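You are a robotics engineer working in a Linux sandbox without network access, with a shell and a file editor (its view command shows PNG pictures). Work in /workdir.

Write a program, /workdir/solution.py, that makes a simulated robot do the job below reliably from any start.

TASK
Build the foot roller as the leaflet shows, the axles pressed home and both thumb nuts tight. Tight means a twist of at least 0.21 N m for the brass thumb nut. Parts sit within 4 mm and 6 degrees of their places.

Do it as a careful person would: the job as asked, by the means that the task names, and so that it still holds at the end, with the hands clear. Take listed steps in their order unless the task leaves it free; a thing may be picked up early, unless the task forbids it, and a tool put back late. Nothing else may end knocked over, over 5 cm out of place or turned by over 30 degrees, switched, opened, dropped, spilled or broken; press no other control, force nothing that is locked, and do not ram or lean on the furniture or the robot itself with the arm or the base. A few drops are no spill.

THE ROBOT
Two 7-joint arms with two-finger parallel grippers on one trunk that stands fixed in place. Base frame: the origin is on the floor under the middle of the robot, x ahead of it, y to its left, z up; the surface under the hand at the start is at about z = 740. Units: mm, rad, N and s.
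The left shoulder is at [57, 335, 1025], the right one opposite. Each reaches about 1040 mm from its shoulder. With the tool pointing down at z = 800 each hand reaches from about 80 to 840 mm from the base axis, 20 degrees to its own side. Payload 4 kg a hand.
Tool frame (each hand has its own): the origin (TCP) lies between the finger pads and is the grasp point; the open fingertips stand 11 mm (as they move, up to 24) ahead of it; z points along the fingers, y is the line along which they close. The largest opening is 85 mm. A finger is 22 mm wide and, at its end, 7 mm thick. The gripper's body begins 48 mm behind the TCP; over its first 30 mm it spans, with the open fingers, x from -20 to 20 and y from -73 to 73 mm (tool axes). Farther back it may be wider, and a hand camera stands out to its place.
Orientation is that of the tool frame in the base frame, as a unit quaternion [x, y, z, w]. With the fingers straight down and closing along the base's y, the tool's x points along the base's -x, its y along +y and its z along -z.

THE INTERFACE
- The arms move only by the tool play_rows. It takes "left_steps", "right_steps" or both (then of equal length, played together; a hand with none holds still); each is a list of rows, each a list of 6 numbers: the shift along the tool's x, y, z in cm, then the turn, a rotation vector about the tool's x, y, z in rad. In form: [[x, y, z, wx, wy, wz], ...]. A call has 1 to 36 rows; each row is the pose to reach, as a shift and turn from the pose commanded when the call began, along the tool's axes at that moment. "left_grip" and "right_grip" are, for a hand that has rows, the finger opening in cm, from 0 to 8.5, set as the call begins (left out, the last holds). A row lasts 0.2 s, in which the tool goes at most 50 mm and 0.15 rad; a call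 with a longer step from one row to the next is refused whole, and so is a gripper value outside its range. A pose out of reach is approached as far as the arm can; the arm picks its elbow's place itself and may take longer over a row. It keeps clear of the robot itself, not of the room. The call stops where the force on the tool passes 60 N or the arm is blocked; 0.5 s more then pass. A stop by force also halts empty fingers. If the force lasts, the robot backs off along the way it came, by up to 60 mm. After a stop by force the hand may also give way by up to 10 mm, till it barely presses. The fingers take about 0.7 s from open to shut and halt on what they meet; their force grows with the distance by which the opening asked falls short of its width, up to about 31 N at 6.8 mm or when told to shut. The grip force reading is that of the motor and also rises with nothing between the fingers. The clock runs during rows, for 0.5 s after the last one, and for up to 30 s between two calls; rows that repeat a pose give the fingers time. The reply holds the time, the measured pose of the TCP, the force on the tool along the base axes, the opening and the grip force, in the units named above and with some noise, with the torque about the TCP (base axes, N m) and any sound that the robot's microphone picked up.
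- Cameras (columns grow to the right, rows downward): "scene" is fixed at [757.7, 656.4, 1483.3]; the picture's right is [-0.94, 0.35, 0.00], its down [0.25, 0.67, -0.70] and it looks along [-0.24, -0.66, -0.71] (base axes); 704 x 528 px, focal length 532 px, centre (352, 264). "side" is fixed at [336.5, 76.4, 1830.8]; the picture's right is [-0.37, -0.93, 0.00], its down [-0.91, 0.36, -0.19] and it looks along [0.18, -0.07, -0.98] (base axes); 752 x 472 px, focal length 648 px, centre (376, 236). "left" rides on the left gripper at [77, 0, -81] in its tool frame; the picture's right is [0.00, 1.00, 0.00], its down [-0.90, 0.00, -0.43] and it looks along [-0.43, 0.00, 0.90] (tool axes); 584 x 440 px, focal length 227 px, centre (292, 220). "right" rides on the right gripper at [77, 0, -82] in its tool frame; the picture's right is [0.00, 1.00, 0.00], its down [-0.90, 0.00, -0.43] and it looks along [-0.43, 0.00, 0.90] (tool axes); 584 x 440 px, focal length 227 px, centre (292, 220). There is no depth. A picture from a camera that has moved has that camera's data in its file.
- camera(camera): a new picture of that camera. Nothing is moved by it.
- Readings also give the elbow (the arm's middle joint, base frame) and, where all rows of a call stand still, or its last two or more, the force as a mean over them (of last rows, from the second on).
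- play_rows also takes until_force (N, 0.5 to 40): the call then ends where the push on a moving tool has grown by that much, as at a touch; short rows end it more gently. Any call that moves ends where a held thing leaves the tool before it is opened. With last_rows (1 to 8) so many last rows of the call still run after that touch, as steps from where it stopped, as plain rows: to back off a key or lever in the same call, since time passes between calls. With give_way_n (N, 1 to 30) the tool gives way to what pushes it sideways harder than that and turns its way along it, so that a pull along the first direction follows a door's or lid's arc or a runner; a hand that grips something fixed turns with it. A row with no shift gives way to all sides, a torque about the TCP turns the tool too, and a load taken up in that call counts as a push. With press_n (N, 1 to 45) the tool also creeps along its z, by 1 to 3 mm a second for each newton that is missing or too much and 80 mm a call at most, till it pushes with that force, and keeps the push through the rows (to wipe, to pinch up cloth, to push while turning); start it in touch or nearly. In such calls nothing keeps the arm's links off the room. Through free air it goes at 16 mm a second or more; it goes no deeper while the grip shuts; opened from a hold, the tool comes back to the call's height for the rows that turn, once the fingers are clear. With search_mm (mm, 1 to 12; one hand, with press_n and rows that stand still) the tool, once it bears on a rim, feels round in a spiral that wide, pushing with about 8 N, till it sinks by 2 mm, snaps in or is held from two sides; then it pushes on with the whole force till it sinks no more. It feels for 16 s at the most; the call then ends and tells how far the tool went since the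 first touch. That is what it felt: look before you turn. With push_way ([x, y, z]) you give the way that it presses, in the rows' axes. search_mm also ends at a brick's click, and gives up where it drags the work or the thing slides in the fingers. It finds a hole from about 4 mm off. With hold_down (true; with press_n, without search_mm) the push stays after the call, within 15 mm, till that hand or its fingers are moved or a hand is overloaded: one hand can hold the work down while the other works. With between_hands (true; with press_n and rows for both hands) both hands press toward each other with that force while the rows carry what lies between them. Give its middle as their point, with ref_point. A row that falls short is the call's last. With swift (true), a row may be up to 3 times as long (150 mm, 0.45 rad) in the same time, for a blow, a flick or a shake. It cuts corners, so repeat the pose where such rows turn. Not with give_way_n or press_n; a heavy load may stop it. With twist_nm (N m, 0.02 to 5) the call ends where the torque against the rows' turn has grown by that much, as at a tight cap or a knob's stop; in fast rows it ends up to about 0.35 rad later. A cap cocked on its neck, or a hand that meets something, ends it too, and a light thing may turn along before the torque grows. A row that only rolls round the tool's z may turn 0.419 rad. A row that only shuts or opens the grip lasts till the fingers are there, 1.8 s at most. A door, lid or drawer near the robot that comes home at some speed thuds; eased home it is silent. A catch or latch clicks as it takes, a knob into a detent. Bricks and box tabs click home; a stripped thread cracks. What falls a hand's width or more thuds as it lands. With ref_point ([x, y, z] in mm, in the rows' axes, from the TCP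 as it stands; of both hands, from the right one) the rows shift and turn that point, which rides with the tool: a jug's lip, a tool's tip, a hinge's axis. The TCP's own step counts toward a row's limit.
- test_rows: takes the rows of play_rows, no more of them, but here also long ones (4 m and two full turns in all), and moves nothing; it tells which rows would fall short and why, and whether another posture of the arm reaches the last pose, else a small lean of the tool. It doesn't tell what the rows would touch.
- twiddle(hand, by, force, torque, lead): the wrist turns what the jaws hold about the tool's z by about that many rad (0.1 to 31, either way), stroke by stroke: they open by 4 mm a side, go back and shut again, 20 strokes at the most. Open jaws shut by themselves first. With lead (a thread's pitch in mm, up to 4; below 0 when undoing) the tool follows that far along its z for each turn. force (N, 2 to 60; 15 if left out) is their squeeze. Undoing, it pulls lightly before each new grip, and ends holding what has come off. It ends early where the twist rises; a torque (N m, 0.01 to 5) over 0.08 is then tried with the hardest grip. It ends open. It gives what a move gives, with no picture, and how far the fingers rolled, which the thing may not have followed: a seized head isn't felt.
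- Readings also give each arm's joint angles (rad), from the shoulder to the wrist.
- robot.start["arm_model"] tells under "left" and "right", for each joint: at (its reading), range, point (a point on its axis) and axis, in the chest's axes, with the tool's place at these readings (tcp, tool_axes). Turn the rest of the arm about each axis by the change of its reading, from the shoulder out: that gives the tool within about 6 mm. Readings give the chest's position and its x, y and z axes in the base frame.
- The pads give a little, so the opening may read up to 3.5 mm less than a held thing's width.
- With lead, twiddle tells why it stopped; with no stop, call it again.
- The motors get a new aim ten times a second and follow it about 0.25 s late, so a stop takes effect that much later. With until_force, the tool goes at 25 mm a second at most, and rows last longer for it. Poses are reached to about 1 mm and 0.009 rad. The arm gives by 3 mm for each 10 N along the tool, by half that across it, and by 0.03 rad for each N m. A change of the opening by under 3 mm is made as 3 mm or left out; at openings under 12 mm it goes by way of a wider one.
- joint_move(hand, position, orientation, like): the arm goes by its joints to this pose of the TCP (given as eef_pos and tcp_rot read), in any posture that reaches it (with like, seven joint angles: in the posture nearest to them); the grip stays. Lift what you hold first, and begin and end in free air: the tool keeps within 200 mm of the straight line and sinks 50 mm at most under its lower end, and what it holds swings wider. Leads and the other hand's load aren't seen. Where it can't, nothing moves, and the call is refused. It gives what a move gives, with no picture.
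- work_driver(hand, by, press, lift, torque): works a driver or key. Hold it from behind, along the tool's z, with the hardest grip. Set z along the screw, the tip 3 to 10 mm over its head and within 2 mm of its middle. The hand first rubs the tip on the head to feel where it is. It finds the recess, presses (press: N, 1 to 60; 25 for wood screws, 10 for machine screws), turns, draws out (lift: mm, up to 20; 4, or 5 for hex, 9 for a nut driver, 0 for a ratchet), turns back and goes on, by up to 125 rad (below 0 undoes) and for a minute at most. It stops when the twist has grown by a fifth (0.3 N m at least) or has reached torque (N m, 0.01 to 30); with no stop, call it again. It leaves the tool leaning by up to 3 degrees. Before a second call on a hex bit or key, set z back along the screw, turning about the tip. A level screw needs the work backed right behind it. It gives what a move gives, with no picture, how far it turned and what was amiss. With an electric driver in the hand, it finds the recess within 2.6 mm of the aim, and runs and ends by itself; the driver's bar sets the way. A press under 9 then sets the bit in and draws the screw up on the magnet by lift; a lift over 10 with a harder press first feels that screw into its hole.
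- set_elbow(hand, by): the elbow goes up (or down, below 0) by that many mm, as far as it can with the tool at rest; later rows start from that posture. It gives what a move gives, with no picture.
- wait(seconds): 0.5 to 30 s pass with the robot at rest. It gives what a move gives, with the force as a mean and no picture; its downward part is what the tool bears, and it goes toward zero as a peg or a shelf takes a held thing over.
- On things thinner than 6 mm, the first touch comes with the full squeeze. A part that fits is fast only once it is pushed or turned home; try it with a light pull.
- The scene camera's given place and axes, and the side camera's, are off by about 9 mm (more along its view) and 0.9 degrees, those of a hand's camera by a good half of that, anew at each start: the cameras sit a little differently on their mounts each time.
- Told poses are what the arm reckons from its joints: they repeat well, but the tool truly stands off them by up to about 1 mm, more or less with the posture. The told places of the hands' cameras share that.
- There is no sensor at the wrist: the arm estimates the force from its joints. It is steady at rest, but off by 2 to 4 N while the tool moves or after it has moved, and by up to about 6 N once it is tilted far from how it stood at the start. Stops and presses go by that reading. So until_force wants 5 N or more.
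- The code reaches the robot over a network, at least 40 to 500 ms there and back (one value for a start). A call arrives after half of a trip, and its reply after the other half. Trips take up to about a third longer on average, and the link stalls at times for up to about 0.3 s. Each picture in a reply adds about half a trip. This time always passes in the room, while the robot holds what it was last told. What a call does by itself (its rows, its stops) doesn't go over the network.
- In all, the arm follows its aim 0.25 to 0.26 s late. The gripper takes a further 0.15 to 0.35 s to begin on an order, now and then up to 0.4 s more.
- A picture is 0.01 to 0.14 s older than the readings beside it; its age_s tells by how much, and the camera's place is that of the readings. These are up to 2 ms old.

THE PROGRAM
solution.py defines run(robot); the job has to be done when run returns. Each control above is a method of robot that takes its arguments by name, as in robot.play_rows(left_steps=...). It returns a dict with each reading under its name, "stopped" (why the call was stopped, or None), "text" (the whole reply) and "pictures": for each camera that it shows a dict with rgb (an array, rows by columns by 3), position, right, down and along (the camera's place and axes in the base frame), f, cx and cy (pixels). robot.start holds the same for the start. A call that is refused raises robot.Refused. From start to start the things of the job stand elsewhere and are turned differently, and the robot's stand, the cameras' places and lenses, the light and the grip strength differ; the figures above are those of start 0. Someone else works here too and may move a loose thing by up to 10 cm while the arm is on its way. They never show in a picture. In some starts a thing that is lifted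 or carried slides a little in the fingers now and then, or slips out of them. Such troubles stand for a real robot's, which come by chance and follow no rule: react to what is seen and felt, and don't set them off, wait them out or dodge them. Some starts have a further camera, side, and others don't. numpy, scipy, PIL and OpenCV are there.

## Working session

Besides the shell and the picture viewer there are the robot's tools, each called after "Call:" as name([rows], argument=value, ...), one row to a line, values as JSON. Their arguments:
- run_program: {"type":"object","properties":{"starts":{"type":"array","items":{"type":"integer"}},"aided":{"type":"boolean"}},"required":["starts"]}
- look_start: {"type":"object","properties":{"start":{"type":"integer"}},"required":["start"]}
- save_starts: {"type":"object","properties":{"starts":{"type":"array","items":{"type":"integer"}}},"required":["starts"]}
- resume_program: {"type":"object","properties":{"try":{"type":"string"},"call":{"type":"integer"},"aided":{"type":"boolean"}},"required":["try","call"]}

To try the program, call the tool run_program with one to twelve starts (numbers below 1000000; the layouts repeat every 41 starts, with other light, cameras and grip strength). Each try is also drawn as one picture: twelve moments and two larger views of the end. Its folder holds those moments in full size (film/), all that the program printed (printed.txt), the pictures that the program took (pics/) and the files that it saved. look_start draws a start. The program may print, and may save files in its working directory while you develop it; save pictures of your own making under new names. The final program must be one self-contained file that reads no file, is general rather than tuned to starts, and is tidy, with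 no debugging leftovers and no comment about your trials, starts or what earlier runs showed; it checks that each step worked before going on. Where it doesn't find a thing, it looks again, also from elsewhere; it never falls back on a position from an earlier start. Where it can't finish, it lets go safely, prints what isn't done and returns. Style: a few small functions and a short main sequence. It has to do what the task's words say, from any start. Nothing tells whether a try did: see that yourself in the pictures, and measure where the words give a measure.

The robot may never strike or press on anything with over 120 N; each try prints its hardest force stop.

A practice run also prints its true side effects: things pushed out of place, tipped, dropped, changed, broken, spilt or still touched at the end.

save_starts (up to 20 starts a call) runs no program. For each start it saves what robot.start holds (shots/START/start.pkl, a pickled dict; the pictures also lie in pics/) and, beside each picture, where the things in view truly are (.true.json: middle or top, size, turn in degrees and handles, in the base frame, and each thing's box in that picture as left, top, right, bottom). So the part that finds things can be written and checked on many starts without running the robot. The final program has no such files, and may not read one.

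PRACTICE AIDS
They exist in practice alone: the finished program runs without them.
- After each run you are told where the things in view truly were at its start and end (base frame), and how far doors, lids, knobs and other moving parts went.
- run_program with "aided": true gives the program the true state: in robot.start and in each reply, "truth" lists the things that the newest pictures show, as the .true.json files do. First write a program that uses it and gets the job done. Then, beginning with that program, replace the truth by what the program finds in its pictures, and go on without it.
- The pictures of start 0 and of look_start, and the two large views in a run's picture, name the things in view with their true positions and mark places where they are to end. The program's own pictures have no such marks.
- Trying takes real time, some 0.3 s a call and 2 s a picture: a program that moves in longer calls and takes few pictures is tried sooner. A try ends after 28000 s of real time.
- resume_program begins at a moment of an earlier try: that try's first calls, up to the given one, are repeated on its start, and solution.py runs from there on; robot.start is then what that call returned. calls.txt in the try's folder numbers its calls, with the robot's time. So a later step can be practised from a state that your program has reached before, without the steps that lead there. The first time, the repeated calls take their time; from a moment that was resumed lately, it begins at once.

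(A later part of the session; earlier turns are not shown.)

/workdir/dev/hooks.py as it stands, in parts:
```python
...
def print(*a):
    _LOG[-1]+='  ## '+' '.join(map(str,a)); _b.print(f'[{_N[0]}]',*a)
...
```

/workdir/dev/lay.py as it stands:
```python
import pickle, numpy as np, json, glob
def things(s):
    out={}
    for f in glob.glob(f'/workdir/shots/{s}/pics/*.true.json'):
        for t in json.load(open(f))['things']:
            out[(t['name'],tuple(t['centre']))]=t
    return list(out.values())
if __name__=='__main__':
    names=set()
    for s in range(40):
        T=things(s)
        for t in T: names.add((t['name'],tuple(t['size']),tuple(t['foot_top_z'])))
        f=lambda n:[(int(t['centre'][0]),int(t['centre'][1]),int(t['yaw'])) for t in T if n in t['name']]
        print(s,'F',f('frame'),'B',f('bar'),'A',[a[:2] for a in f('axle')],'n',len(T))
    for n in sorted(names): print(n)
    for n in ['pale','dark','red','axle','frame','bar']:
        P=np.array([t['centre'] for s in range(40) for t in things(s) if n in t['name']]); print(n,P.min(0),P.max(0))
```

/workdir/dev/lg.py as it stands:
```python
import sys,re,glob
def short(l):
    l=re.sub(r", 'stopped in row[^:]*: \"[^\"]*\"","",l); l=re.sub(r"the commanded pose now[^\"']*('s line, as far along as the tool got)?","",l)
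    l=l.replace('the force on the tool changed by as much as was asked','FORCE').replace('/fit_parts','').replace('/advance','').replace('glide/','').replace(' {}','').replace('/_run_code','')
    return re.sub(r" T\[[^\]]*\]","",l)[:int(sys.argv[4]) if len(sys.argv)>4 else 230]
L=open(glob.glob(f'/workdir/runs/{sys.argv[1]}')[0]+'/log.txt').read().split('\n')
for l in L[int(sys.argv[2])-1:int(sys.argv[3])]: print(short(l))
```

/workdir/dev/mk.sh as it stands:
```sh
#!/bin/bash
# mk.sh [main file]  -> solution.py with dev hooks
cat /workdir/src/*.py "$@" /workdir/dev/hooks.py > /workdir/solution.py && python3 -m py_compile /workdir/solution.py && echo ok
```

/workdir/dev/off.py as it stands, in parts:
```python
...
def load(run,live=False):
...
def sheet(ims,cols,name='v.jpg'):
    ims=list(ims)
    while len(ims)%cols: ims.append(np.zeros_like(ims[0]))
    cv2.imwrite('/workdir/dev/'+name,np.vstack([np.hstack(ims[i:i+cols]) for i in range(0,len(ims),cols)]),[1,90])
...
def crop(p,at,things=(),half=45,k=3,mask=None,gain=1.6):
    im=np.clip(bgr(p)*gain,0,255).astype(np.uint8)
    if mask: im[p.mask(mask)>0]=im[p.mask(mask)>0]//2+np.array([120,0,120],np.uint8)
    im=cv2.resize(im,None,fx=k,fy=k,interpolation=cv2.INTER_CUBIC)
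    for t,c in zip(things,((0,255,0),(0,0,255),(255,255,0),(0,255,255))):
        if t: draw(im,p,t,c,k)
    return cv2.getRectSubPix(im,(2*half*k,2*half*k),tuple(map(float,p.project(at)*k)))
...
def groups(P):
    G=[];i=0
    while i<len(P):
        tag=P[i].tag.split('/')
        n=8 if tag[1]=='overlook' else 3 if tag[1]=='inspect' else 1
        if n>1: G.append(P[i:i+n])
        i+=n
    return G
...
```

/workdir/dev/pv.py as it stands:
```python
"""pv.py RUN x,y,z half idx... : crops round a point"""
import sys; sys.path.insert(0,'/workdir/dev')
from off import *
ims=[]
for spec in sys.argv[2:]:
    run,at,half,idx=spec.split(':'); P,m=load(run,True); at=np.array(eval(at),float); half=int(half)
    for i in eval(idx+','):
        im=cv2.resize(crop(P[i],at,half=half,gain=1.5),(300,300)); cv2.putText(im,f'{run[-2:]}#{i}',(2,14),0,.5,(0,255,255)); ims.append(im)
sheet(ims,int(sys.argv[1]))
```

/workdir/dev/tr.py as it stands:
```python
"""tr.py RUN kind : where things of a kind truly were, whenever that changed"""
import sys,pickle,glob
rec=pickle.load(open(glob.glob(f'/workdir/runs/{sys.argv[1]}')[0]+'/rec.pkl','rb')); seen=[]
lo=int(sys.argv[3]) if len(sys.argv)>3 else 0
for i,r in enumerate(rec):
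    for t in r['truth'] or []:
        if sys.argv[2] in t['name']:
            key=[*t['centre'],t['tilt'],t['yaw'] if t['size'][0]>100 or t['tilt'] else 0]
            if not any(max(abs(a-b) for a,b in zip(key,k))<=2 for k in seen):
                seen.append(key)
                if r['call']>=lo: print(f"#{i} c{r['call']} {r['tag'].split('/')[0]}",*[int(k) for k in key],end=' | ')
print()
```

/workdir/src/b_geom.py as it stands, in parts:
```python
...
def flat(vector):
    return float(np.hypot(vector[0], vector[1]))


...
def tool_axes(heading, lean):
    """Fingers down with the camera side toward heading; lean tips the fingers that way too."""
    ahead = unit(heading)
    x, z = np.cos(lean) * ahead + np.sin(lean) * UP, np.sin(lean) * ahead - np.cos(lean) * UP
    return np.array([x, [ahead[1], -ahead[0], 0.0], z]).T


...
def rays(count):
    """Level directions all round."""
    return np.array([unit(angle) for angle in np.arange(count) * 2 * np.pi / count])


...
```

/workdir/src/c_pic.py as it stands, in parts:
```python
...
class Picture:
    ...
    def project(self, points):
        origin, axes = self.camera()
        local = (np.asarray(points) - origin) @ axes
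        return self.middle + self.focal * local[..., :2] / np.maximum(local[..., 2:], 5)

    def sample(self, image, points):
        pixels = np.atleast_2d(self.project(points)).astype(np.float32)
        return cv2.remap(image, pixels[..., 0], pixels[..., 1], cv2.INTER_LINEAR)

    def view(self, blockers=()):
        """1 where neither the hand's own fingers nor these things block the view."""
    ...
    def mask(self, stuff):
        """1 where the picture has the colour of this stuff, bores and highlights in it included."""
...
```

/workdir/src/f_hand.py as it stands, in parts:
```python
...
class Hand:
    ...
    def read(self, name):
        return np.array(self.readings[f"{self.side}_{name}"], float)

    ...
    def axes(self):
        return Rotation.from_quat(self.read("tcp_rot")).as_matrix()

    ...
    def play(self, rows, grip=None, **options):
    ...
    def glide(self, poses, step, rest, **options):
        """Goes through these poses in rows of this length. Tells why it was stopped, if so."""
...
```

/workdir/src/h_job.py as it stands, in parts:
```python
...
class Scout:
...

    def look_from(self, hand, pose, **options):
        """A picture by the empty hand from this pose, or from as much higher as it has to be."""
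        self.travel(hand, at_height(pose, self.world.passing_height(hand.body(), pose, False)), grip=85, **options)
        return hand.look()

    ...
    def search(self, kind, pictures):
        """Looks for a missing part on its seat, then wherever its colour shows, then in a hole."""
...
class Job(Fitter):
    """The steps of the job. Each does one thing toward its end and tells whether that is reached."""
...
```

View /workdir/dev/v.jpg

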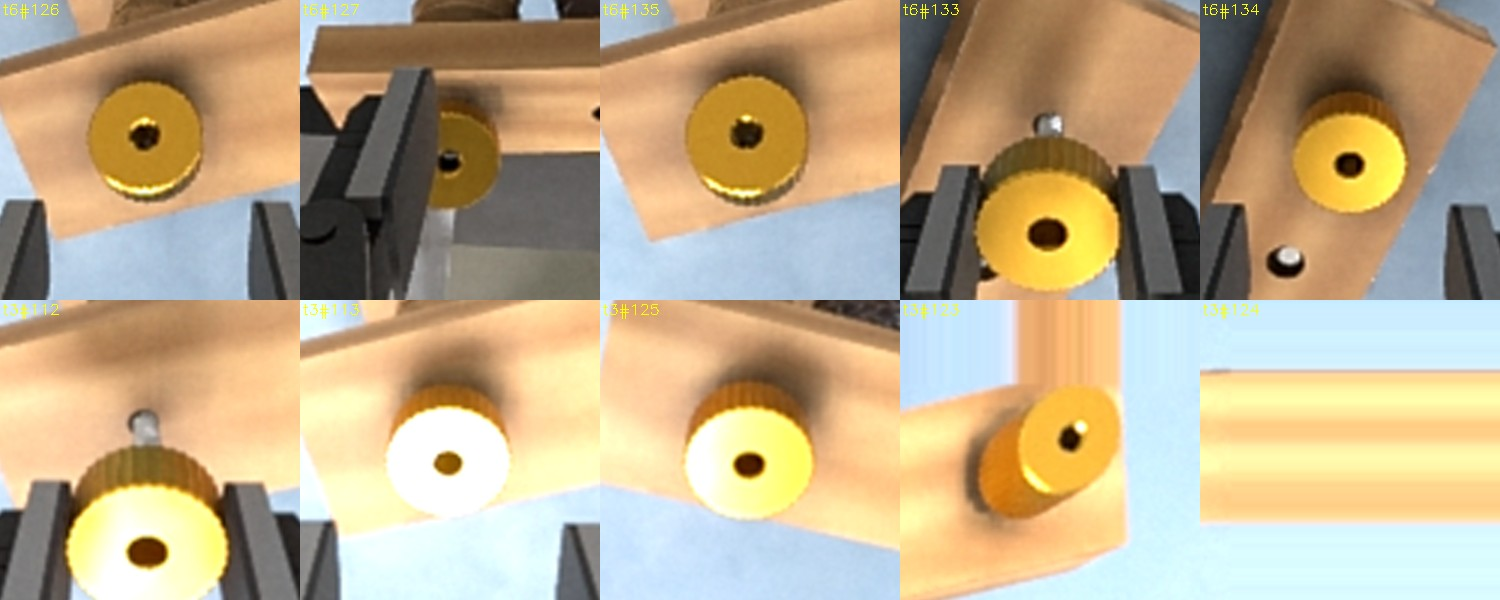

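```bash
cd /workdir && sed -i "s#l=l.replace('the force#l=l.replace('_play2/','').replace('np.float64','').replace('go/travel/','g/').replace('the force#" dev/lg.py; python3 dev/lg.py 015_start4 124 128 150; echo; python3 dev/lg.py 015_start10 219 224 190;  python3 dev/lg.py 015_start10 251 254 150; python3 dev/lg.py 015_start10 274 276 150; echo; python3 dev/lg.py 015_start9 181 184 150; python3 dev/lg.py 015_start9 241 243 150; for s in 4 7 8 9 10 12 13; do echo -n "$s: "; python3 dev/tr.py 015_start$s axle 50 | sed -e 's/#[0-9]* c[0-9]* mount[^|]*| //g; s/look_from//g'; done
```

```text
124 t198.2 r grip/let_go/mount {'right_grip': 2.16} p[586.4, -88.7, 864.4] h1.220 l0.001 F[-0.9, 1.9, 0.8] o21.5 g0.1
125 t199.4 r rise/go/travel p[585.4, -89.6, 917.7] h1.220 l-0.008 F[-1.2, 0.8, -1.2] o21.5 g0.0
126 t200.2 r rise/go/travel p[587.4, -88.4, 926.8] h1.220 l0.002 F[-0.6, 0.5, -0.9] o21.5 g0.0
127 t203.4 r g/pick {'right_grip': (2.4)} p[580.5, -562.3, 928.1] h1.435 l-0.164 F[-1.2, 1.9, 0.2] o24.4 g0.1 {'stopped': 'stopped in row 14 (right ha
128 t204.2 r rise/go/travel p[581.4, -556.8, 930.6] h1.443 l-0.111 F[-2.7, 5.9, -1.7] o24.4 g0.0 {'stops so far': '1, the hardest at 66 N'}

219 look #68
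220 t434.9 r g/look_from {'right_grip': 8.5} p[710.9, -152.6, 949.9] h0.274 l0.300 F[1.0, -1.0, -2.2] o85.2 g0.0
221 look #69
222 t444.1 r g/shove {'right_grip': 0.0} p[814.2, -248.3, 1063.2] h-0.756 l0.531 F[-1.3, -0.5, -2.6] o0.0 g14.9
223 t446.0 r g/shove {'right_grip': 0.0} p[817.7, -249.2, 1063.6] h-0.764 l0.545 F[-2.7, 0.6, -1.4] o0.0 g14.5 {'right hand out of reach, approached as far as the arm can': 'row 1 (row 1: jo
224 t451.2 r g/look_from {'right_grip': 8.5} p[334.9, -293.6, 1045.9] h0.155 l0.121 F[0.6, 0.8, 0.0] o85.2 g0.1
251 t497.5 r g/look_from {'right_grip': 8.5} p[441.4, -558.5, 950.1] h-0.528 l0.301 F[-2.7, 0.8, -0.9] o85.2 g0.0
252 look #80
253 t501.6 r g/pick {'right_grip': (2.4)} p[350.1, -648.6, 944.2] h0.594 l0.042 F[-1.1, 6.0, 4.4] o24.5 g0.3 {'stopped': 'stopped in row 10 (right han
254 t502.9 r rise/go/travel p[350.0, -644.5, 945.9] h0.595 l0.048 F[0.0, 0.7, -0.8] o24.5 g0.0 {'stopped': 'stopped in row 1 (right hand): the arm was
274 look #88
275 t538.7 l go/park/travel p[266.8, 335.0, 1080.0] h0.002 l-0.002 F[-0.8, -0.2, 0.5] o85.2 g0.2 {'hardest press of base, trunk or arm so far': '45 N'
276 t541.7 r g/pick {'right_grip': (2.4)} p[268.9, -656.3, 978.4] h1.077 l-0.263 F[-2.0, 1.1, -1.9] o24.0 g0.1 {'stopped': 'stopped in row 11 (right h

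181 look #57
182 t290.9 r g/look_from {'right_grip': 8.5} p[356.6, -467.6, 950.3] h-0.418 l0.299 F[0.4, 0.3, 1.1] o85.2 g0.0
183 look #58
184 t294.4 r g/pick {'right_grip': (2.4)} p[294.3, -691.0, 935.9] h-0.178 l0.062 F[0.6, 0.6, -0.9] o23.9 g0.0 {'stopped': 'stopped in row 7 (right han
241 look #80
242 t380.1 r g/pick {'right_grip': (2.4)} p[342.8, -699.7, 932.7] h-0.327 l0.154 F[-1.2, 39.7, 6.9] o23.9 g0.1 {'stops so far': '1, the hardest at 60 
243 t381.5 r g/pick {'right_grip': (2.4)} p[341.8, -693.6, 939.2] h-0.303 l0.132 F[0.7, 1.7, 0.7] o24.5 g0.1 {'stopped': 'stopped in row 2 (right hand
4: #17 c61 pick 670 -283 813 1 -180 | #19 c75 pick 574 -46 813 0 0 | #21 c84  591 -66 825 0 0 | #35 c131  586 -91 813 0 0 | 
7: #19 c69 pick 557 -1 813 0 0 | #21 c78  650 -88 745 90 -19 | #35 c122 pick 561 45 813 0 0 | #63 c204 pick 630 -61 806 180 -120 | 
8: #18 c59  595 -210 745 90 -122 | #32 c104 pick 540 -1 813 0 0 | #35 c121 pick 565 39 813 0 0 | #37 c135 pick 583 -109 806 0 0 | #41 c155 pick 516 -42 813 0 0 | 
9: #19 c68 pick 531 -311 813 0 0 | #22 c85 pick 540 -264 813 0 0 | #24 c95  607 -313 749 93 124 | 
10: #17 c56 pick 532 -414 813 1 169 | #19 c69 pick 649 -183 813 0 0 | #21 c78  676 -174 763 90 -94 | #35 c123 pick 559 -158 813 0 0 | 
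12: #18 c58  686 -99 745 90 -18 | #32 c102 pick 593 13 813 0 0 | #35 c120 pick 605 60 813 0 0 | #89 c270 pick 655 -58 745 90 -18 | #104 c318 pick 653 -36 806 180 131 | #180 c603 approach 595 64 813 0 0 | #180 c603 approach 579 20 813 0 0 | #180 c603 approach 610 108 813 180 167 | 
13: #17 c55 pick 652 -447 813 1 173 | #18 c61  562 -448 745 90 150 | #32 c103 pick 636 -141 813 0 0 | #35 c120 pick 636 -94 813 0 0 | #37 c133 pick 583 -348 806 180 132 | #41 c151 pick 637 -188 813 180 -168 | #139 c495 approach 719 -130 813 0 0 | #139 c495 approach 692 -168 813 0 0 | #139 c495 approach 664 -206 813 180 156 | 
```

```bash
cd /workdir && cat > dev/t18.py <<'E'
import sys; sys.path.insert(0,'/workdir/dev')
from off import *
ims=[]
for run,at,lo in (('015_start4',(591,-66,800),21),('015_start9',(607,-313,749),24),('015_start10',(676,-174,763),21),('015_start12',(686,-99,745),18)):
    P,m=load(run,True); at=np.array(at,float)
    c=[p for p in P[lo:lo+70] if 'mount' not in p.tag and p.sample(p.view(),at+30*rays(4)).min()>.5]
    ov=sorted([p for p in c if 'overlook' in p.tag][:8],key=lambda p:flat(p.told_origin-at))[:2]
    ins=sorted([p for p in c if 'overlook' not in p.tag],key=lambda p:np.linalg.norm(p.told_origin-at))
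    sel=[]
    for p in ins:
        if all(np.linalg.norm(p.told_origin-q.told_origin)>70 for q in sel): sel.append(p)
    for p in (ov+sel+sel)[:6]:
        im=crop(p,at,half=65,k=2,gain=1.4); cs=cv2.findContours(cv2.getRectSubPix(cv2.resize(p.mask('steel').astype(np.uint8),None,fx=2,fy=2),(260,260),tuple(map(float,p.project(at)*2))),cv2.RETR_LIST,cv2.CHAIN_APPROX_NONE)[0]
        for cc in cs:
            for q in cc[::4,0]: im[q[1],q[0]]=(255,0,255)
        cv2.putText(im,f'{run[-2:]}#{p.index}',(2,14),0,.5,(0,255,255)); ims.append(im)
sheet(ims,6)
E
OMP_NUM_THREADS=1 python3 dev/t18.py
```

```text
(no output)
```

View /workdir/dev/v.jpg

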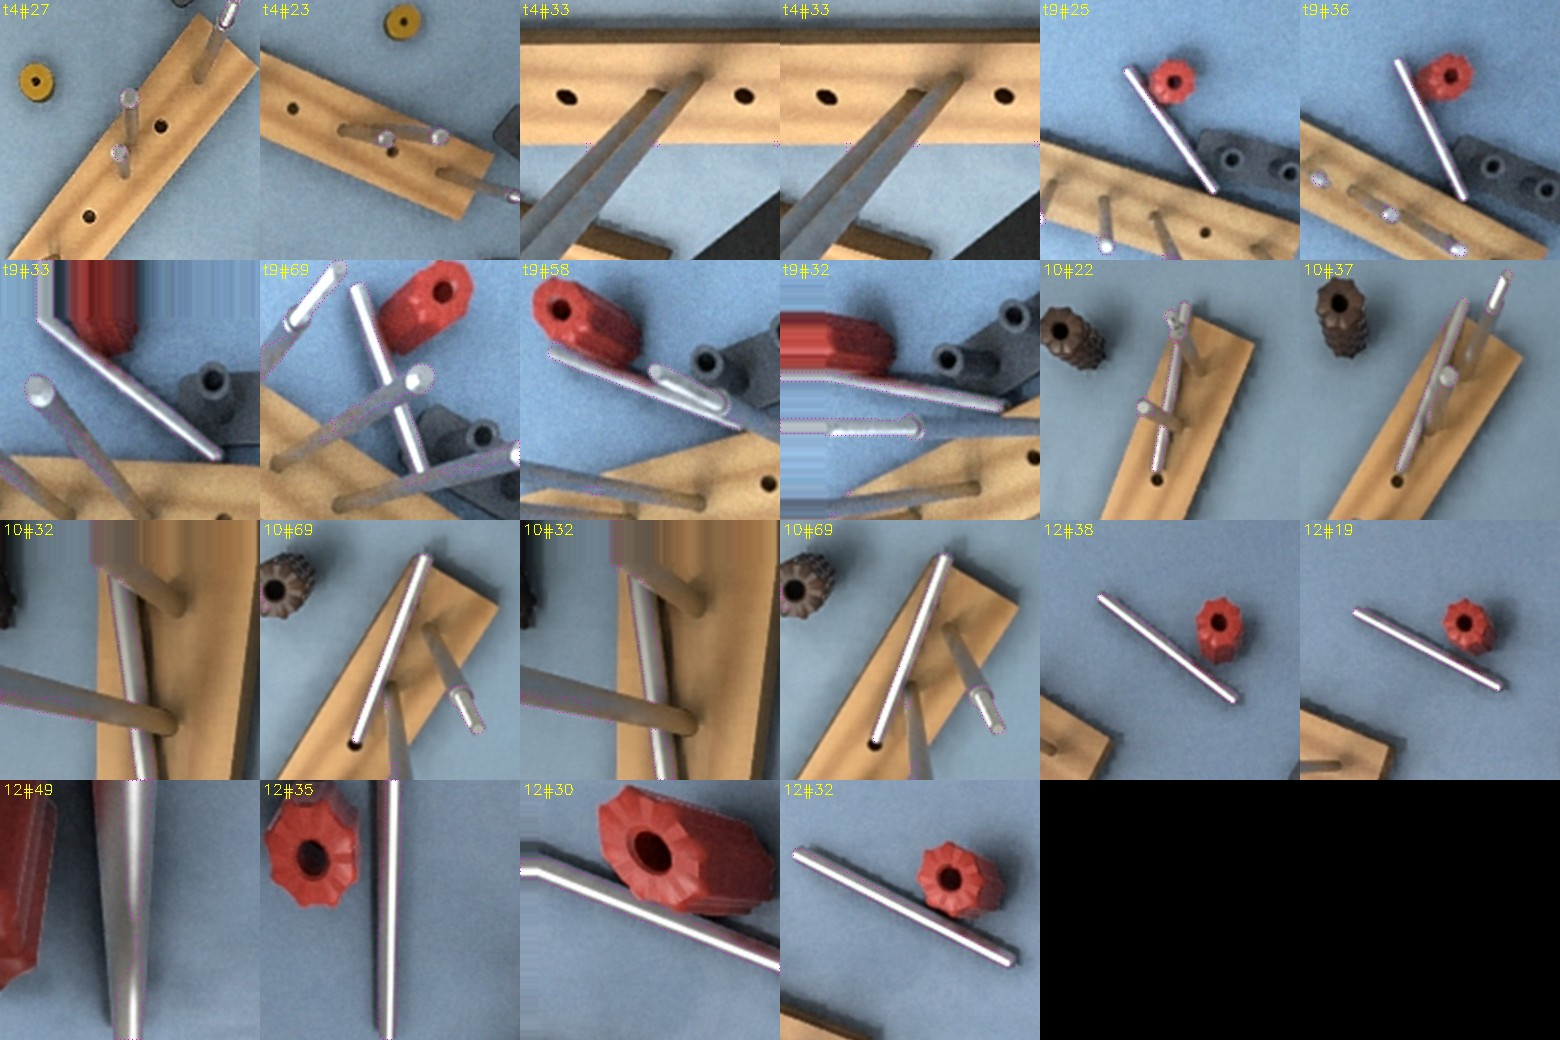

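```bash
cd /workdir && for s in 2 8 11 13; do echo -n "$s: "; python3 dev/tr.py 015_start$s bar 340 | sed -e 's/look_from//g'; done; python3 dev/tr.py 015_start5 red 277 | cut -c1-120; grep -h "shifted in\|bar is not where" runs/015_start{2,8,11}/log.txt | cut -c1-42 | awk '{printf "%s %s; ",$3,$7}'; grep -n "look #" runs/015_start5/log.txt | awk -F: '$1>277 && $1<310 {printf "%s; ",$2}'; python3 dev/tr.py 015_start2 dark 280 | cut -c1-400; python3 dev/lg.py 015_start2 284 292 130
```

```text
2: #160 c555  553 -146 755 17 -142 | 
8: #144 c509  471 37 757 22 -111 | 
11: #108 c372  515 -204 757 176 19 | 
13: #102 c366  567 -121 758 167 -81 | #123 c426 pick 524 -151 748 180 -71 | #124 c430 mount 637 -141 923 180 91 | #125 c437 pick 637 -141 875 180 91 | #129 c454 mount 637 -147 875 180 89 | #139 c495 approach 692 -168 875 180 54 | 
#73 c280 look_from 648 -36 757 90 -56 | #87 c316 mount 572 -89 916 0 0 | #88 c322 mount 573 -90 812 0 0 | 
#82 dark; #99 dark; #116 dark; #171 bar; #180 bar; #189 bar; #201 bar; #210 bar; #219 bar; #231 bar; #240 bar; #249 bar; #152 bar; #161 bar; #170 bar; #179 bar; #188 bar; #197 bar; #206 bar; #215 bar; #224 bar; #120 bar; #130 bar; #139 bar; #149 bar; #159 bar; #168 bar; #177 bar; #186 bar; #195 bar; 280 look #73; 282 look #74; 284 look #75; 286 look #76; 290 look #77; 292 look #78; 294 look #79; 296 look #80; 300 look #81; 302 look #82; 304 look #83; 308 look #84; #78 c281 mount 648 -232 785 0 0 | #81 c289 pick 641 181 767 1 108 | #82 c292 mount 649 -232 928 1 76 | #83 c301 look_from 726 -301 767 0 0 | #95 c335 mount 647 -233 839 0 0 | #99 c347 mount 740 -208 927 0 0 | #100 c355 look_from 700 -132 767 0 0 | #112 c391 mount 739 -209 785 0 0 | #129 c449 mount 738 -208 839 0 0 | #144 c504 mount 650 -232 839 0 0 | #146 c515 look_from 671 -226 839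 0 0 | #146 c51
284 look #79
285 t495.4 r pick p[636.8, 179.0, 828.4] h0.726 l0.454 F[1.0, 1.5, -0.3] o49.2 g0.1
286 look #80
287 t498.1 r feel/pick {'until_force': 8} p[637.1, 179.0, 797.1] h0.726 l0.454 F[0.3, 2.6, 0.3] o49.2 g0.1
288 t500.1 r grip/pick {'right_grip': 0.0} p[637.9, 178.6, 797.7] h0.727 l0.447 F[-0.8, 1.7, -0.6] o34.3 g29.4
289 look #81
290 t502.4 r rise/go/travel p[636.9, 179.1, 860.4] h0.724 l0.450 F[-0.4, 1.2, -0.8] o34.3 g29.5
291 t505.5 r g/mount p[644.6, -232.8, 958.1] h0.177 l0.449 F[0.5, 2.4, -0.5] o34.3 g30.2
292 look #82  ## Trouble: the dark has shifted in the fingers.
```

```bash
cd /workdir && python3 dev/pv.py 5 015_start2:553,-146,755:130:171,165 015_start8:471,37,757:130:152 015_start11:515,-204,757:130:120 015_start5:648,-36,757:110:82 015_start2:641,181,794:60:81 015_start2:649,-232,955:60:82 015_start2:740,-208,954:60:99 015_start5:648,-36,757:110:81,83
```

```text
(no output)
```

View /workdir/dev/v.jpg

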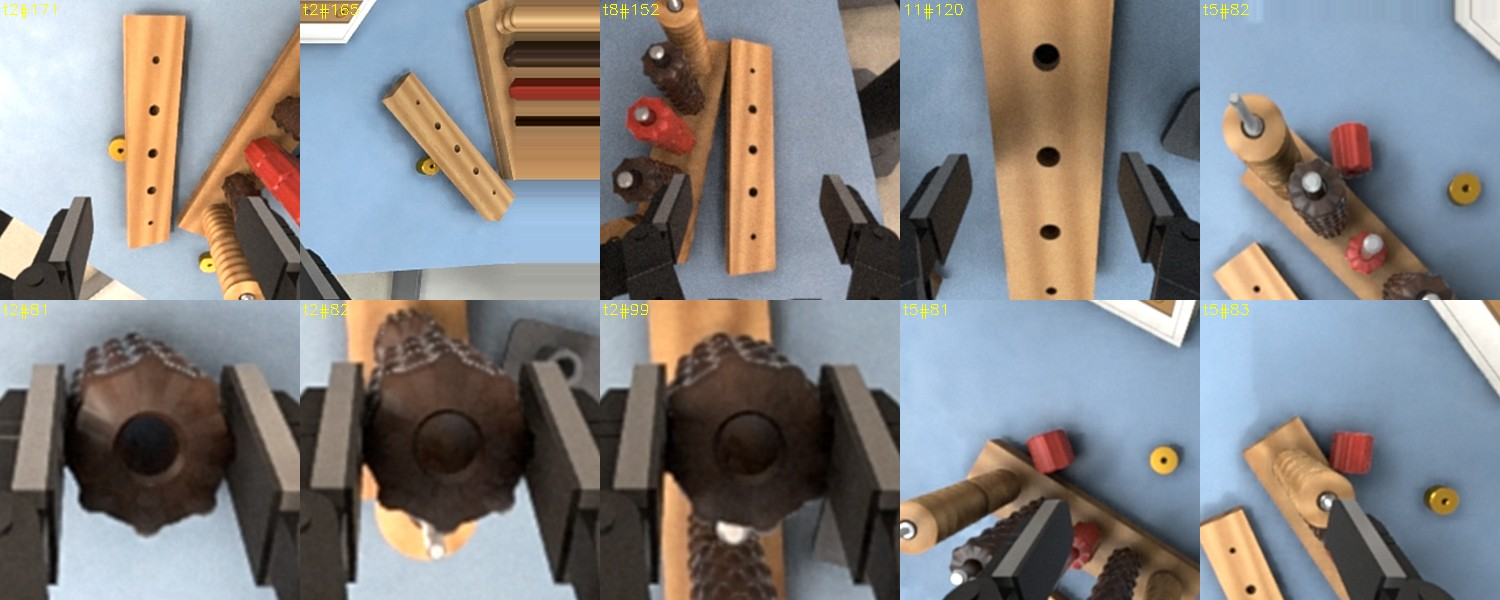

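```bash
cd /workdir && cat > dev/e9.py <<'E'

def run(robot):
    job=Job(robot); h=job.hands[0]
    cmd=[h.point,h.axes]; play=h.play
    def p2(rows,grip=None,**o):
        r=play(rows,grip,**o); row=np.array(rows[-1],float)
        cmd[0]=cmd[0]+cmd[1]@row[:3]*10; cmd[1]=cmd[1]@Rotation.from_rotvec(row[3:]).as_matrix(); return r
    h.play=p2
    def show(tag,goal):
        print(tag,'cmd',(h.point-cmd[0]).round(1),'goal',(h.point-goal[:3]).round(1),(1000*Rotation.from_matrix(h.axes@tool_axes(*goal[3:]).T).as_rotvec()).round())
    for base in ([500,250,940,-.1,0],[580,100,940,-.4,0],[520,-50,940,.8,0]):
        g=np.array(base,float); h.glide(g,44,1); show('go',g)
        for tag,d,step,rest,o in (('dn',[0,0,-15],44,1,{}),('again',[0,0,0],44,1,{}),('again',[0,0,0],44,1,{}),('again',[0,0,0],44,1,{}),('feel',[0,0,-8],2,1,dict(until_force=8)),('feel',[0,0,-5],2,1,dict(until_force=8))):
            g[:3]+=d; h.glide(g,step,rest,**o); show(tag,g)
        for d in ([0,0,-3],[0,0,-3],[.5,0,0],[.5,0,0],[-.5,0,0],[-.5,0,0],[0,0,0]):
            g[:3]+=d; h.play([[*(cmd[1].T@d/10),0,0,0]]*2); show(f'raw{d}',g)
E
bash dev/mk.sh dev/e9.py
```

```text
ok
```

Call:
run_program(starts=[6], aided=true)

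```text
start 6: the program ran to its end; ended at 69 s after 43 calls; force stops 0; side effects: none; picture: runs/016_start6/film.png
truly, at the start (base frame, mm): foot roller frame middle [505.0, 201.0, 817.0], turned -78.0 degrees; wooden side bar middle [348.0, 163.0, 748.0], turned -83.0 degrees; pale ribbed roller middle [385.0, 359.0, 767.0], turned 103.0 degrees; pale ribbed roller middle [424.0, 227.0, 767.0], turned -86.0 degrees; pale ribbed roller middle [441.0, 568.0, 767.0], turned 136.0 degrees; pale ribbed roller middle [281.0, 357.0, 767.0], turned 120.0 degrees; dark knobbed roller middle [530.0, 427.0, 767.0], turned -78.0 degrees; dark knobbed roller middle [619.0, 218.0, 767.0], turned -157.0 degrees; dark knobbed roller middle [275.0, 589.0, 767.0], turned 22.0 degrees; dark knobbed roller middle [289.0, 425.0, 767.0], turned 69.0 degrees; red fluted roller middle [593.0, -160.0, 758.0], turned 149.0 degrees; red fluted roller middle [457.0, -88.0, 758.0], turned 115.0 degrees; red fluted roller middle [591.0, -271.0, 758.0], turned -43.0 degrees; steel axle middle [645.0, -18.0, 812.0], turned -168.0 degrees; steel axle middle [655.0, -66.0, 812.0], turned -168.0 degrees; steel axle middle [666.0, -115.0, 812.0], turned -168.0 degrees
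truly, at the end (base frame, mm): foot roller frame middle [505.0, 201.0, 817.0], turned -78.0 degrees; wooden side bar middle [348.0, 163.0, 748.0], turned -83.0 degrees; pale ribbed roller middle [385.0, 359.0, 767.0], turned 103.0 degrees; pale ribbed roller middle [424.0, 227.0, 767.0], turned -86.0 degrees; pale ribbed roller middle [441.0, 568.0, 767.0], turned 136.0 degrees; pale ribbed roller middle [281.0, 357.0, 767.0], turned 120.0 degrees; dark knobbed roller middle [530.0, 427.0, 767.0], turned -78.0 degrees; dark knobbed roller middle [619.0, 218.0, 767.0], turned -157.0 degrees; dark knobbed roller middle [275.0, 589.0, 767.0], turned 22.0 degrees; dark knobbed roller middle [289.0, 425.0, 767.0], turned 69.0 degrees; red fluted roller middle [593.0, -160.0, 758.0], turned 149.0 degrees; red fluted roller middle [457.0, -88.0, 758.0], turned 115.0 degrees; red fluted roller middle [591.0, -271.0, 758.0], turned -43.0 degrees; steel axle middle [645.0, -18.0, 812.0], turned -168.0 degrees; steel axle middle [655.0, -66.0, 812.0], turned -168.0 degrees; steel axle middle [666.0, -115.0, 812.0], turned -168.0 degrees
]
[9] raw[0, 0, -3] cmd [-0.3  0.3  0. ] goal [0.  0.4 0.1] [0. 6. 2.]
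[10] raw[0, 0, -3] cmd [-0.4  0.3  0.2] goal [-0.1  0.4  0.3] [0. 6. 2.]
[11] raw[0.5, 0, 0] cmd [-0.8  0.3  0.5] goal [-0.5  0.4  0.6] [0. 6. 2.]
[12] raw[0.5, 0, 0] cmd [-1.3  0.3  0.4] goal [-1.   0.4  0.5] [0. 6. 2.]
[13] raw[-0.5, 0, 0] cmd [-0.8  0.3  0.4] goal [-0.5  0.4  0.5] [0. 6. 2.]
[14] raw[-0.5, 0, 0] cmd [-0.3  0.3  0.4] goal [0.  0.4 0.5] [0. 6. 2.]
[15] raw[0, 0, 0] cmd [-0.3  0.3  0.4] goal [0.  0.4 0.5] [0. 6. 2.]
[16] go cmd [-0.6 -0.2  0.2] goal [-0.3 -0.4 -0.1] [ 2. -0. -3.]
[17] dn cmd [-0.8  0.5  0.6] goal [-0.1  0.6  0.4] [ 2. -0. -1.]
[18] again cmd [-0.9  0.3  0.1] goal [-0.1 -0.2 -0.5] [-5. -3.  6.]
[19] again cmd [-0.8  0.3  0.2] goal [0.1 0.  0.1] [ 2. -0. -1.]
[20] again cmd [-0.8  0.1 -0. ] goal [ 0.  -0.2 -0.2] [ 2. -0. -1.]
[21] feel cmd [-0.9  0.1 -0. ] goal [-0.1  0.   0. ] [ 2. -0. -1.]
[22] feel cmd [-0.5 -0.   0.2] goal [ 0.4 -0.1  0.2] [ 2. -0. -1.]
[23] raw[0, 0, -3] cmd [-0.7  0.6 -0.1] goal [ 0.2  0.5 -0.1] [-3.  5. -1.]
[24] raw[0, 0, -3] cmd [-0.4  0.4  0.5] goal [0.5 0.3 0.5] [-3.  5. -1.]
[25] raw[0.5, 0, 0] cmd [-0.9  0.4  0.5] goal [0.  0.3 0.5] [-3.  5. -1.]
[26] raw[0.5, 0, 0] cmd [-0.3 -0.  -0.2] goal [ 0.6 -0.1 -0.2] [-3.  5. -1.]
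[27] raw[-0.5, 0, 0] cmd [-0.8 -0.3 -0. ] goal [ 0.1 -0.4  0. ] [-3.  5. -1.]
[28] raw[-0.5, 0, 0] cmd [-0.3 -0.3 -0.1] goal [ 0.6 -0.4 -0.1] [-3.  5. -1.]
[29] raw[0, 0, 0] cmd [-0.3 -0.3 -0.1] goal [ 0.6 -0.4 -0.1] [-3.  5. -1.]
[30] go cmd [-1.3  0.   0.3] goal [-0.9  0.3  0.4] [ 0. -6.  3.]
[31] dn cmd [-0.8  0.6  0.2] goal [ 0.4  0.5 -0.1] [-3.  1.  1.]
[32] again cmd [-1.2  0.8  0.4] goal [-0.4  0.2  0.2] [-4.  0.  1.]
[33] again cmd [-1.   0.7 -0.3] goal [ 0.2 -0.1 -0.7] [ 4.  6. -8.]
[34] again cmd [-1.   0.3  0.2] goal [ 0.  -0.4  0.5] [ 0. -6.  1.]
[35] feel cmd [-0.8 -0.   0.4] goal [ 0.2 -0.3  0.2] [4. 2. 1.]
[36] feel cmd [-0.6 -0.2  0.6] goal [ 0.2 -0.2  0.2] [4. 2. 1.]
[37] raw[0, 0, -3] cmd [-0.7 -0.5 -0.1] goal [ 0.1 -0.5 -0.5] [4. 2. 1.]
[38] raw[0, 0, -3] cmd [-0.6 -0.5 -0.2] goal [ 0.2 -0.5 -0.6] [-6. -2.  1.]
[39] raw[0.5, 0, 0] cmd [-0.4  0.1  0.1] goal [ 0.4  0.1 -0.3] [-4. -2.  1.]
[40] raw[0.5, 0, 0] cmd [-1.   0.1  0.1] goal [-0.2  0.1 -0.3] [-6. -2.  1.]
[41] raw[-0.5, 0, 0] cmd [-0.5 -0.   0.1] goal [ 0.3  0.  -0.3] [-6. -2.  1.]
[42] raw[-0.5, 0, 0] cmd [-1.  -0.5  0.1] goal [-0.2 -0.5 -0.3] [-6. -2.  1.]
[43] raw[0, 0, 0] cmd [-1.  -0.5  0.1] goal [-0.2 -0.5 -0.3] [-6. -2.  1.]
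```

```bash
cd /workdir && grep -c feel_round runs/015*/log.txt | tr '\n' ' ' | sed 's#runs/015_start##g; s#/log.txt##g'; echo; cat > dev/t19.py <<'E'
import re,glob,sys,numpy as np
def pf(l):
    return [np.array(eval(re.search(k+r'(\[[^\]]*\])',l).group(1))) for k in(' p',' F')]+[float(re.search(r' o([\d.]+)',l).group(1))]
for f in sorted(glob.glob(f'/workdir/runs/{sys.argv[1]}*/log.txt')):
    L=open(f).read().replace('_play2/','').split('\n'); out=[]
    for i,l in enumerate(L):
        if re.match(r'\d+ t\S+ . mount ',l):
            p0,F0,o=pf(l); seq=[]
            for m in L[i+1:i+9]:
                if 'let_go' in m or 'mount' not in m: break
                p,F,_=pf(m); seq.append(f"{'R' if 'feel_round' in m else ''}{p[2]-p0[2]+18:.1f}/{F[2]-F0[2]:.0f}{'s' if 'snap' in m else ''}")
            p,F,_=pf(L[i+1]); k='A' if o<15 else 'N' if o<30 else 'R' if o<40 else 'B'
            if k in 'NB' or p[2]-p0[2]+18>-2 or len(seq)>3 or F[2]-F0[2]>4: out.append(k+' '+','.join(seq))
    print(f.split('/')[-2][9:],' | '.join(out))
E
python3 dev/t19.py '01[45]'; python3 dev/lg.py 015_start7 58 64 200;  grep -h "press_home" runs/015*/log.txt | grep feel | cut -c1-200
```

```text
10:0 11:0 12:2 13:1 2:2 3:1 4:0 5:0 6:0 7:0 8:0 9:0 
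0 R -3.6/-1,-82.9/-1,R-83.9/4,-84.9/-3,R-87.7/7,-88.1/-1 | R -5.5/1,-84.0/0,R-84.4/10,-84.4/3,R-84.9/7,-84.9/-1 | R -4.0/2,-82.9/2,R-83.5/8,-83.6/2,R-84.3/9,-84.2/2 | R -3.1/-0,-83.3/2,R-84.1/8,-84.1/3,R-84.6/9,-84.6/3 | R -4.6/2,-84.1/2,R-85.2/8,-97.7/-1 | B -3.6/-0,-27.6/6 | N -0.7/4,-1.1/-0,R-6.0/-0,-6.0/4 | N 1.4/3,R-4.9/2,-5.0/7
1 R -3.9/4,-48.6/-0 | B -5.0/0,-28.3/4 | N -0.6/4,-7.7/2 | N -0.2/5,-6.2/1
6 
10 
11 R -1.7/2,-47.2/-1
12 R -2.3/1,-28.8/1,R-102.9/7,-103.0/5 | R -0.7/7,-7.0/-1,R-88.0/-1,-82.1/-3 | B -3.9/0,-28.0/4 | N -0.4/6,-7.5/2 | N -1.5/7,-6.7/3
13 B -4.5/1,-28.5/6 | N -0.5/5,-0.6/2,R-7.2/6,-7.2/11 | N -4.6/1,-7.0/4
2 R -1.9/2,-2.4/2,R-82.2/0,-82.2/0 | R -1.9/2,-3.9/0,R-52.1/2,-46.1/0
3 B -2.6/0,-26.9/5 | N -0.4/0,R-7.3/1,-7.3/4 | N -6.5/-3,-6.4/2
4 
5 
6 B -4.4/0,-28.0/6 | N -1.2/7,-6.8/12 | N -1.0/5,-6.8/2
7 B -3.2/0,-27.6/6 | N -6.4/-0,-6.4/4 | N -3.6/-1,-6.4/1
8 
9 
58 t120.4 r g/mount p[557.1, -2.5, 927.0] h0.587 l-0.002 F[1.8, -1.3, 1.0] o9.9 g36.6
59 t121.7 r g/mount p[555.9, -1.4, 901.7] h0.587 l0.008 F[0.3, -0.1, -0.1] o9.9 g36.5
60 look #18
61 t123.3 r mount p[556.7, -2.6, 901.3] h0.587 l-0.005 F[-0.3, -0.7, 0.1] o9.9 g36.8
62 t126.7 r feel/lower_onto/mount {'until_force': 8} p[556.6, -1.8, 878.8] h0.587 l0.001 F[0.4, -2.0, -0.8] o9.9 g37.1
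63 t129.1 r feel/lower_onto/mount {'until_force': 8} p[556.9, -1.7, 871.7] h0.592 l0.002 F[-0.2, -2.2, 6.0] o9.9 g36.9
64 t133.2 r feel/mount {'until_force': 40} p[557.6, -0.7, 868.9] h0.595 l0.011 F[-4.0, -5.4, 21.1] o9.6 g36.8 {'heard': 'snap'}
```

```bash
cd /workdir && cat > dev/t20.py <<'E'
import re,glob,sys,numpy as np
np.set_printoptions(precision=1,suppress=True)
def pf(l):
    return [np.array(eval(re.search(k+r'(\[[^\]]*\])',l).group(1))) for k in(' p',' F')]+[float(re.search(r' '+k+r'(-?[\d.]+)',l).group(1)) for k in 'oht']
for f in sorted(glob.glob(f'/workdir/runs/{sys.argv[1]}*/log.txt')):
    L=open(f).read().replace('_play2/','').split('\n')
    for i,l in enumerate(L):
        if 'feel_round' in l and 'feel_round' not in L[i-2]:
            p,F,o,h,t=pf(l); q,_,_,_,t0=pf(L[i-1]); d=p-q
            if q[2]>900: print(f.split('/')[-2],round(o),np.array([d[0]*np.cos(h)+d[1]*np.sin(h),-d[0]*np.sin(h)+d[1]*np.cos(h),d[2]]),round(t-t0,1),l[l.rfind('{'):][:150])
E
python3 dev/t20.py '01[45]'
```

```text
014_start0 26 [-0.6 -0.1 -4.9] 3.2 {'stopped': 'stopped in row 8 (right hand): it sank and bears again, or is held from two sides; the commanded pose is now the measured one', 'the righ
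014_start0 27 [-1.   5.1 -6.3] 5.4 {'stopped': 'stopped in row 8 (right hand): it sank and bears again, or is held from two sides; the commanded pose is now the measured one', 'the righ
015_start12 35 [  4.3  -4.  -74.1] 21.8 {'the left tool went since the first touch': [-1.6, -5.8, 0.0]}
015_start12 34 [  1.4  -4.4 -81. ] 10.5 {'the left tool went since the first touch': [-2.3, -3.3, -78.1]}
015_start13 26 [-5.2 -5.7 -6.6] 18.0 {'the right tool went since the first touch': [-2.7, -6.4, -0.4]}
015_start2 34 [ -1.    0.8 -79.8] 9.2 {'the right tool went since the first touch': [-0.7, 0.9, -79.7]}
015_start2 34 [ -0.9   0.6 -48.2] 4.9 {'stopped': 'stopped in row 8 (right hand): it sank and bears again, or is held from two sides; the commanded pose is now the measured one', 'the righ
015_start3 26 [ 0.2 -0.1 -6.9] 3.5 {'stopped': 'stopped in row 8 (right hand): it sank and bears again, or is held from two sides; the commanded pose is now the measured one', 'the righ
```

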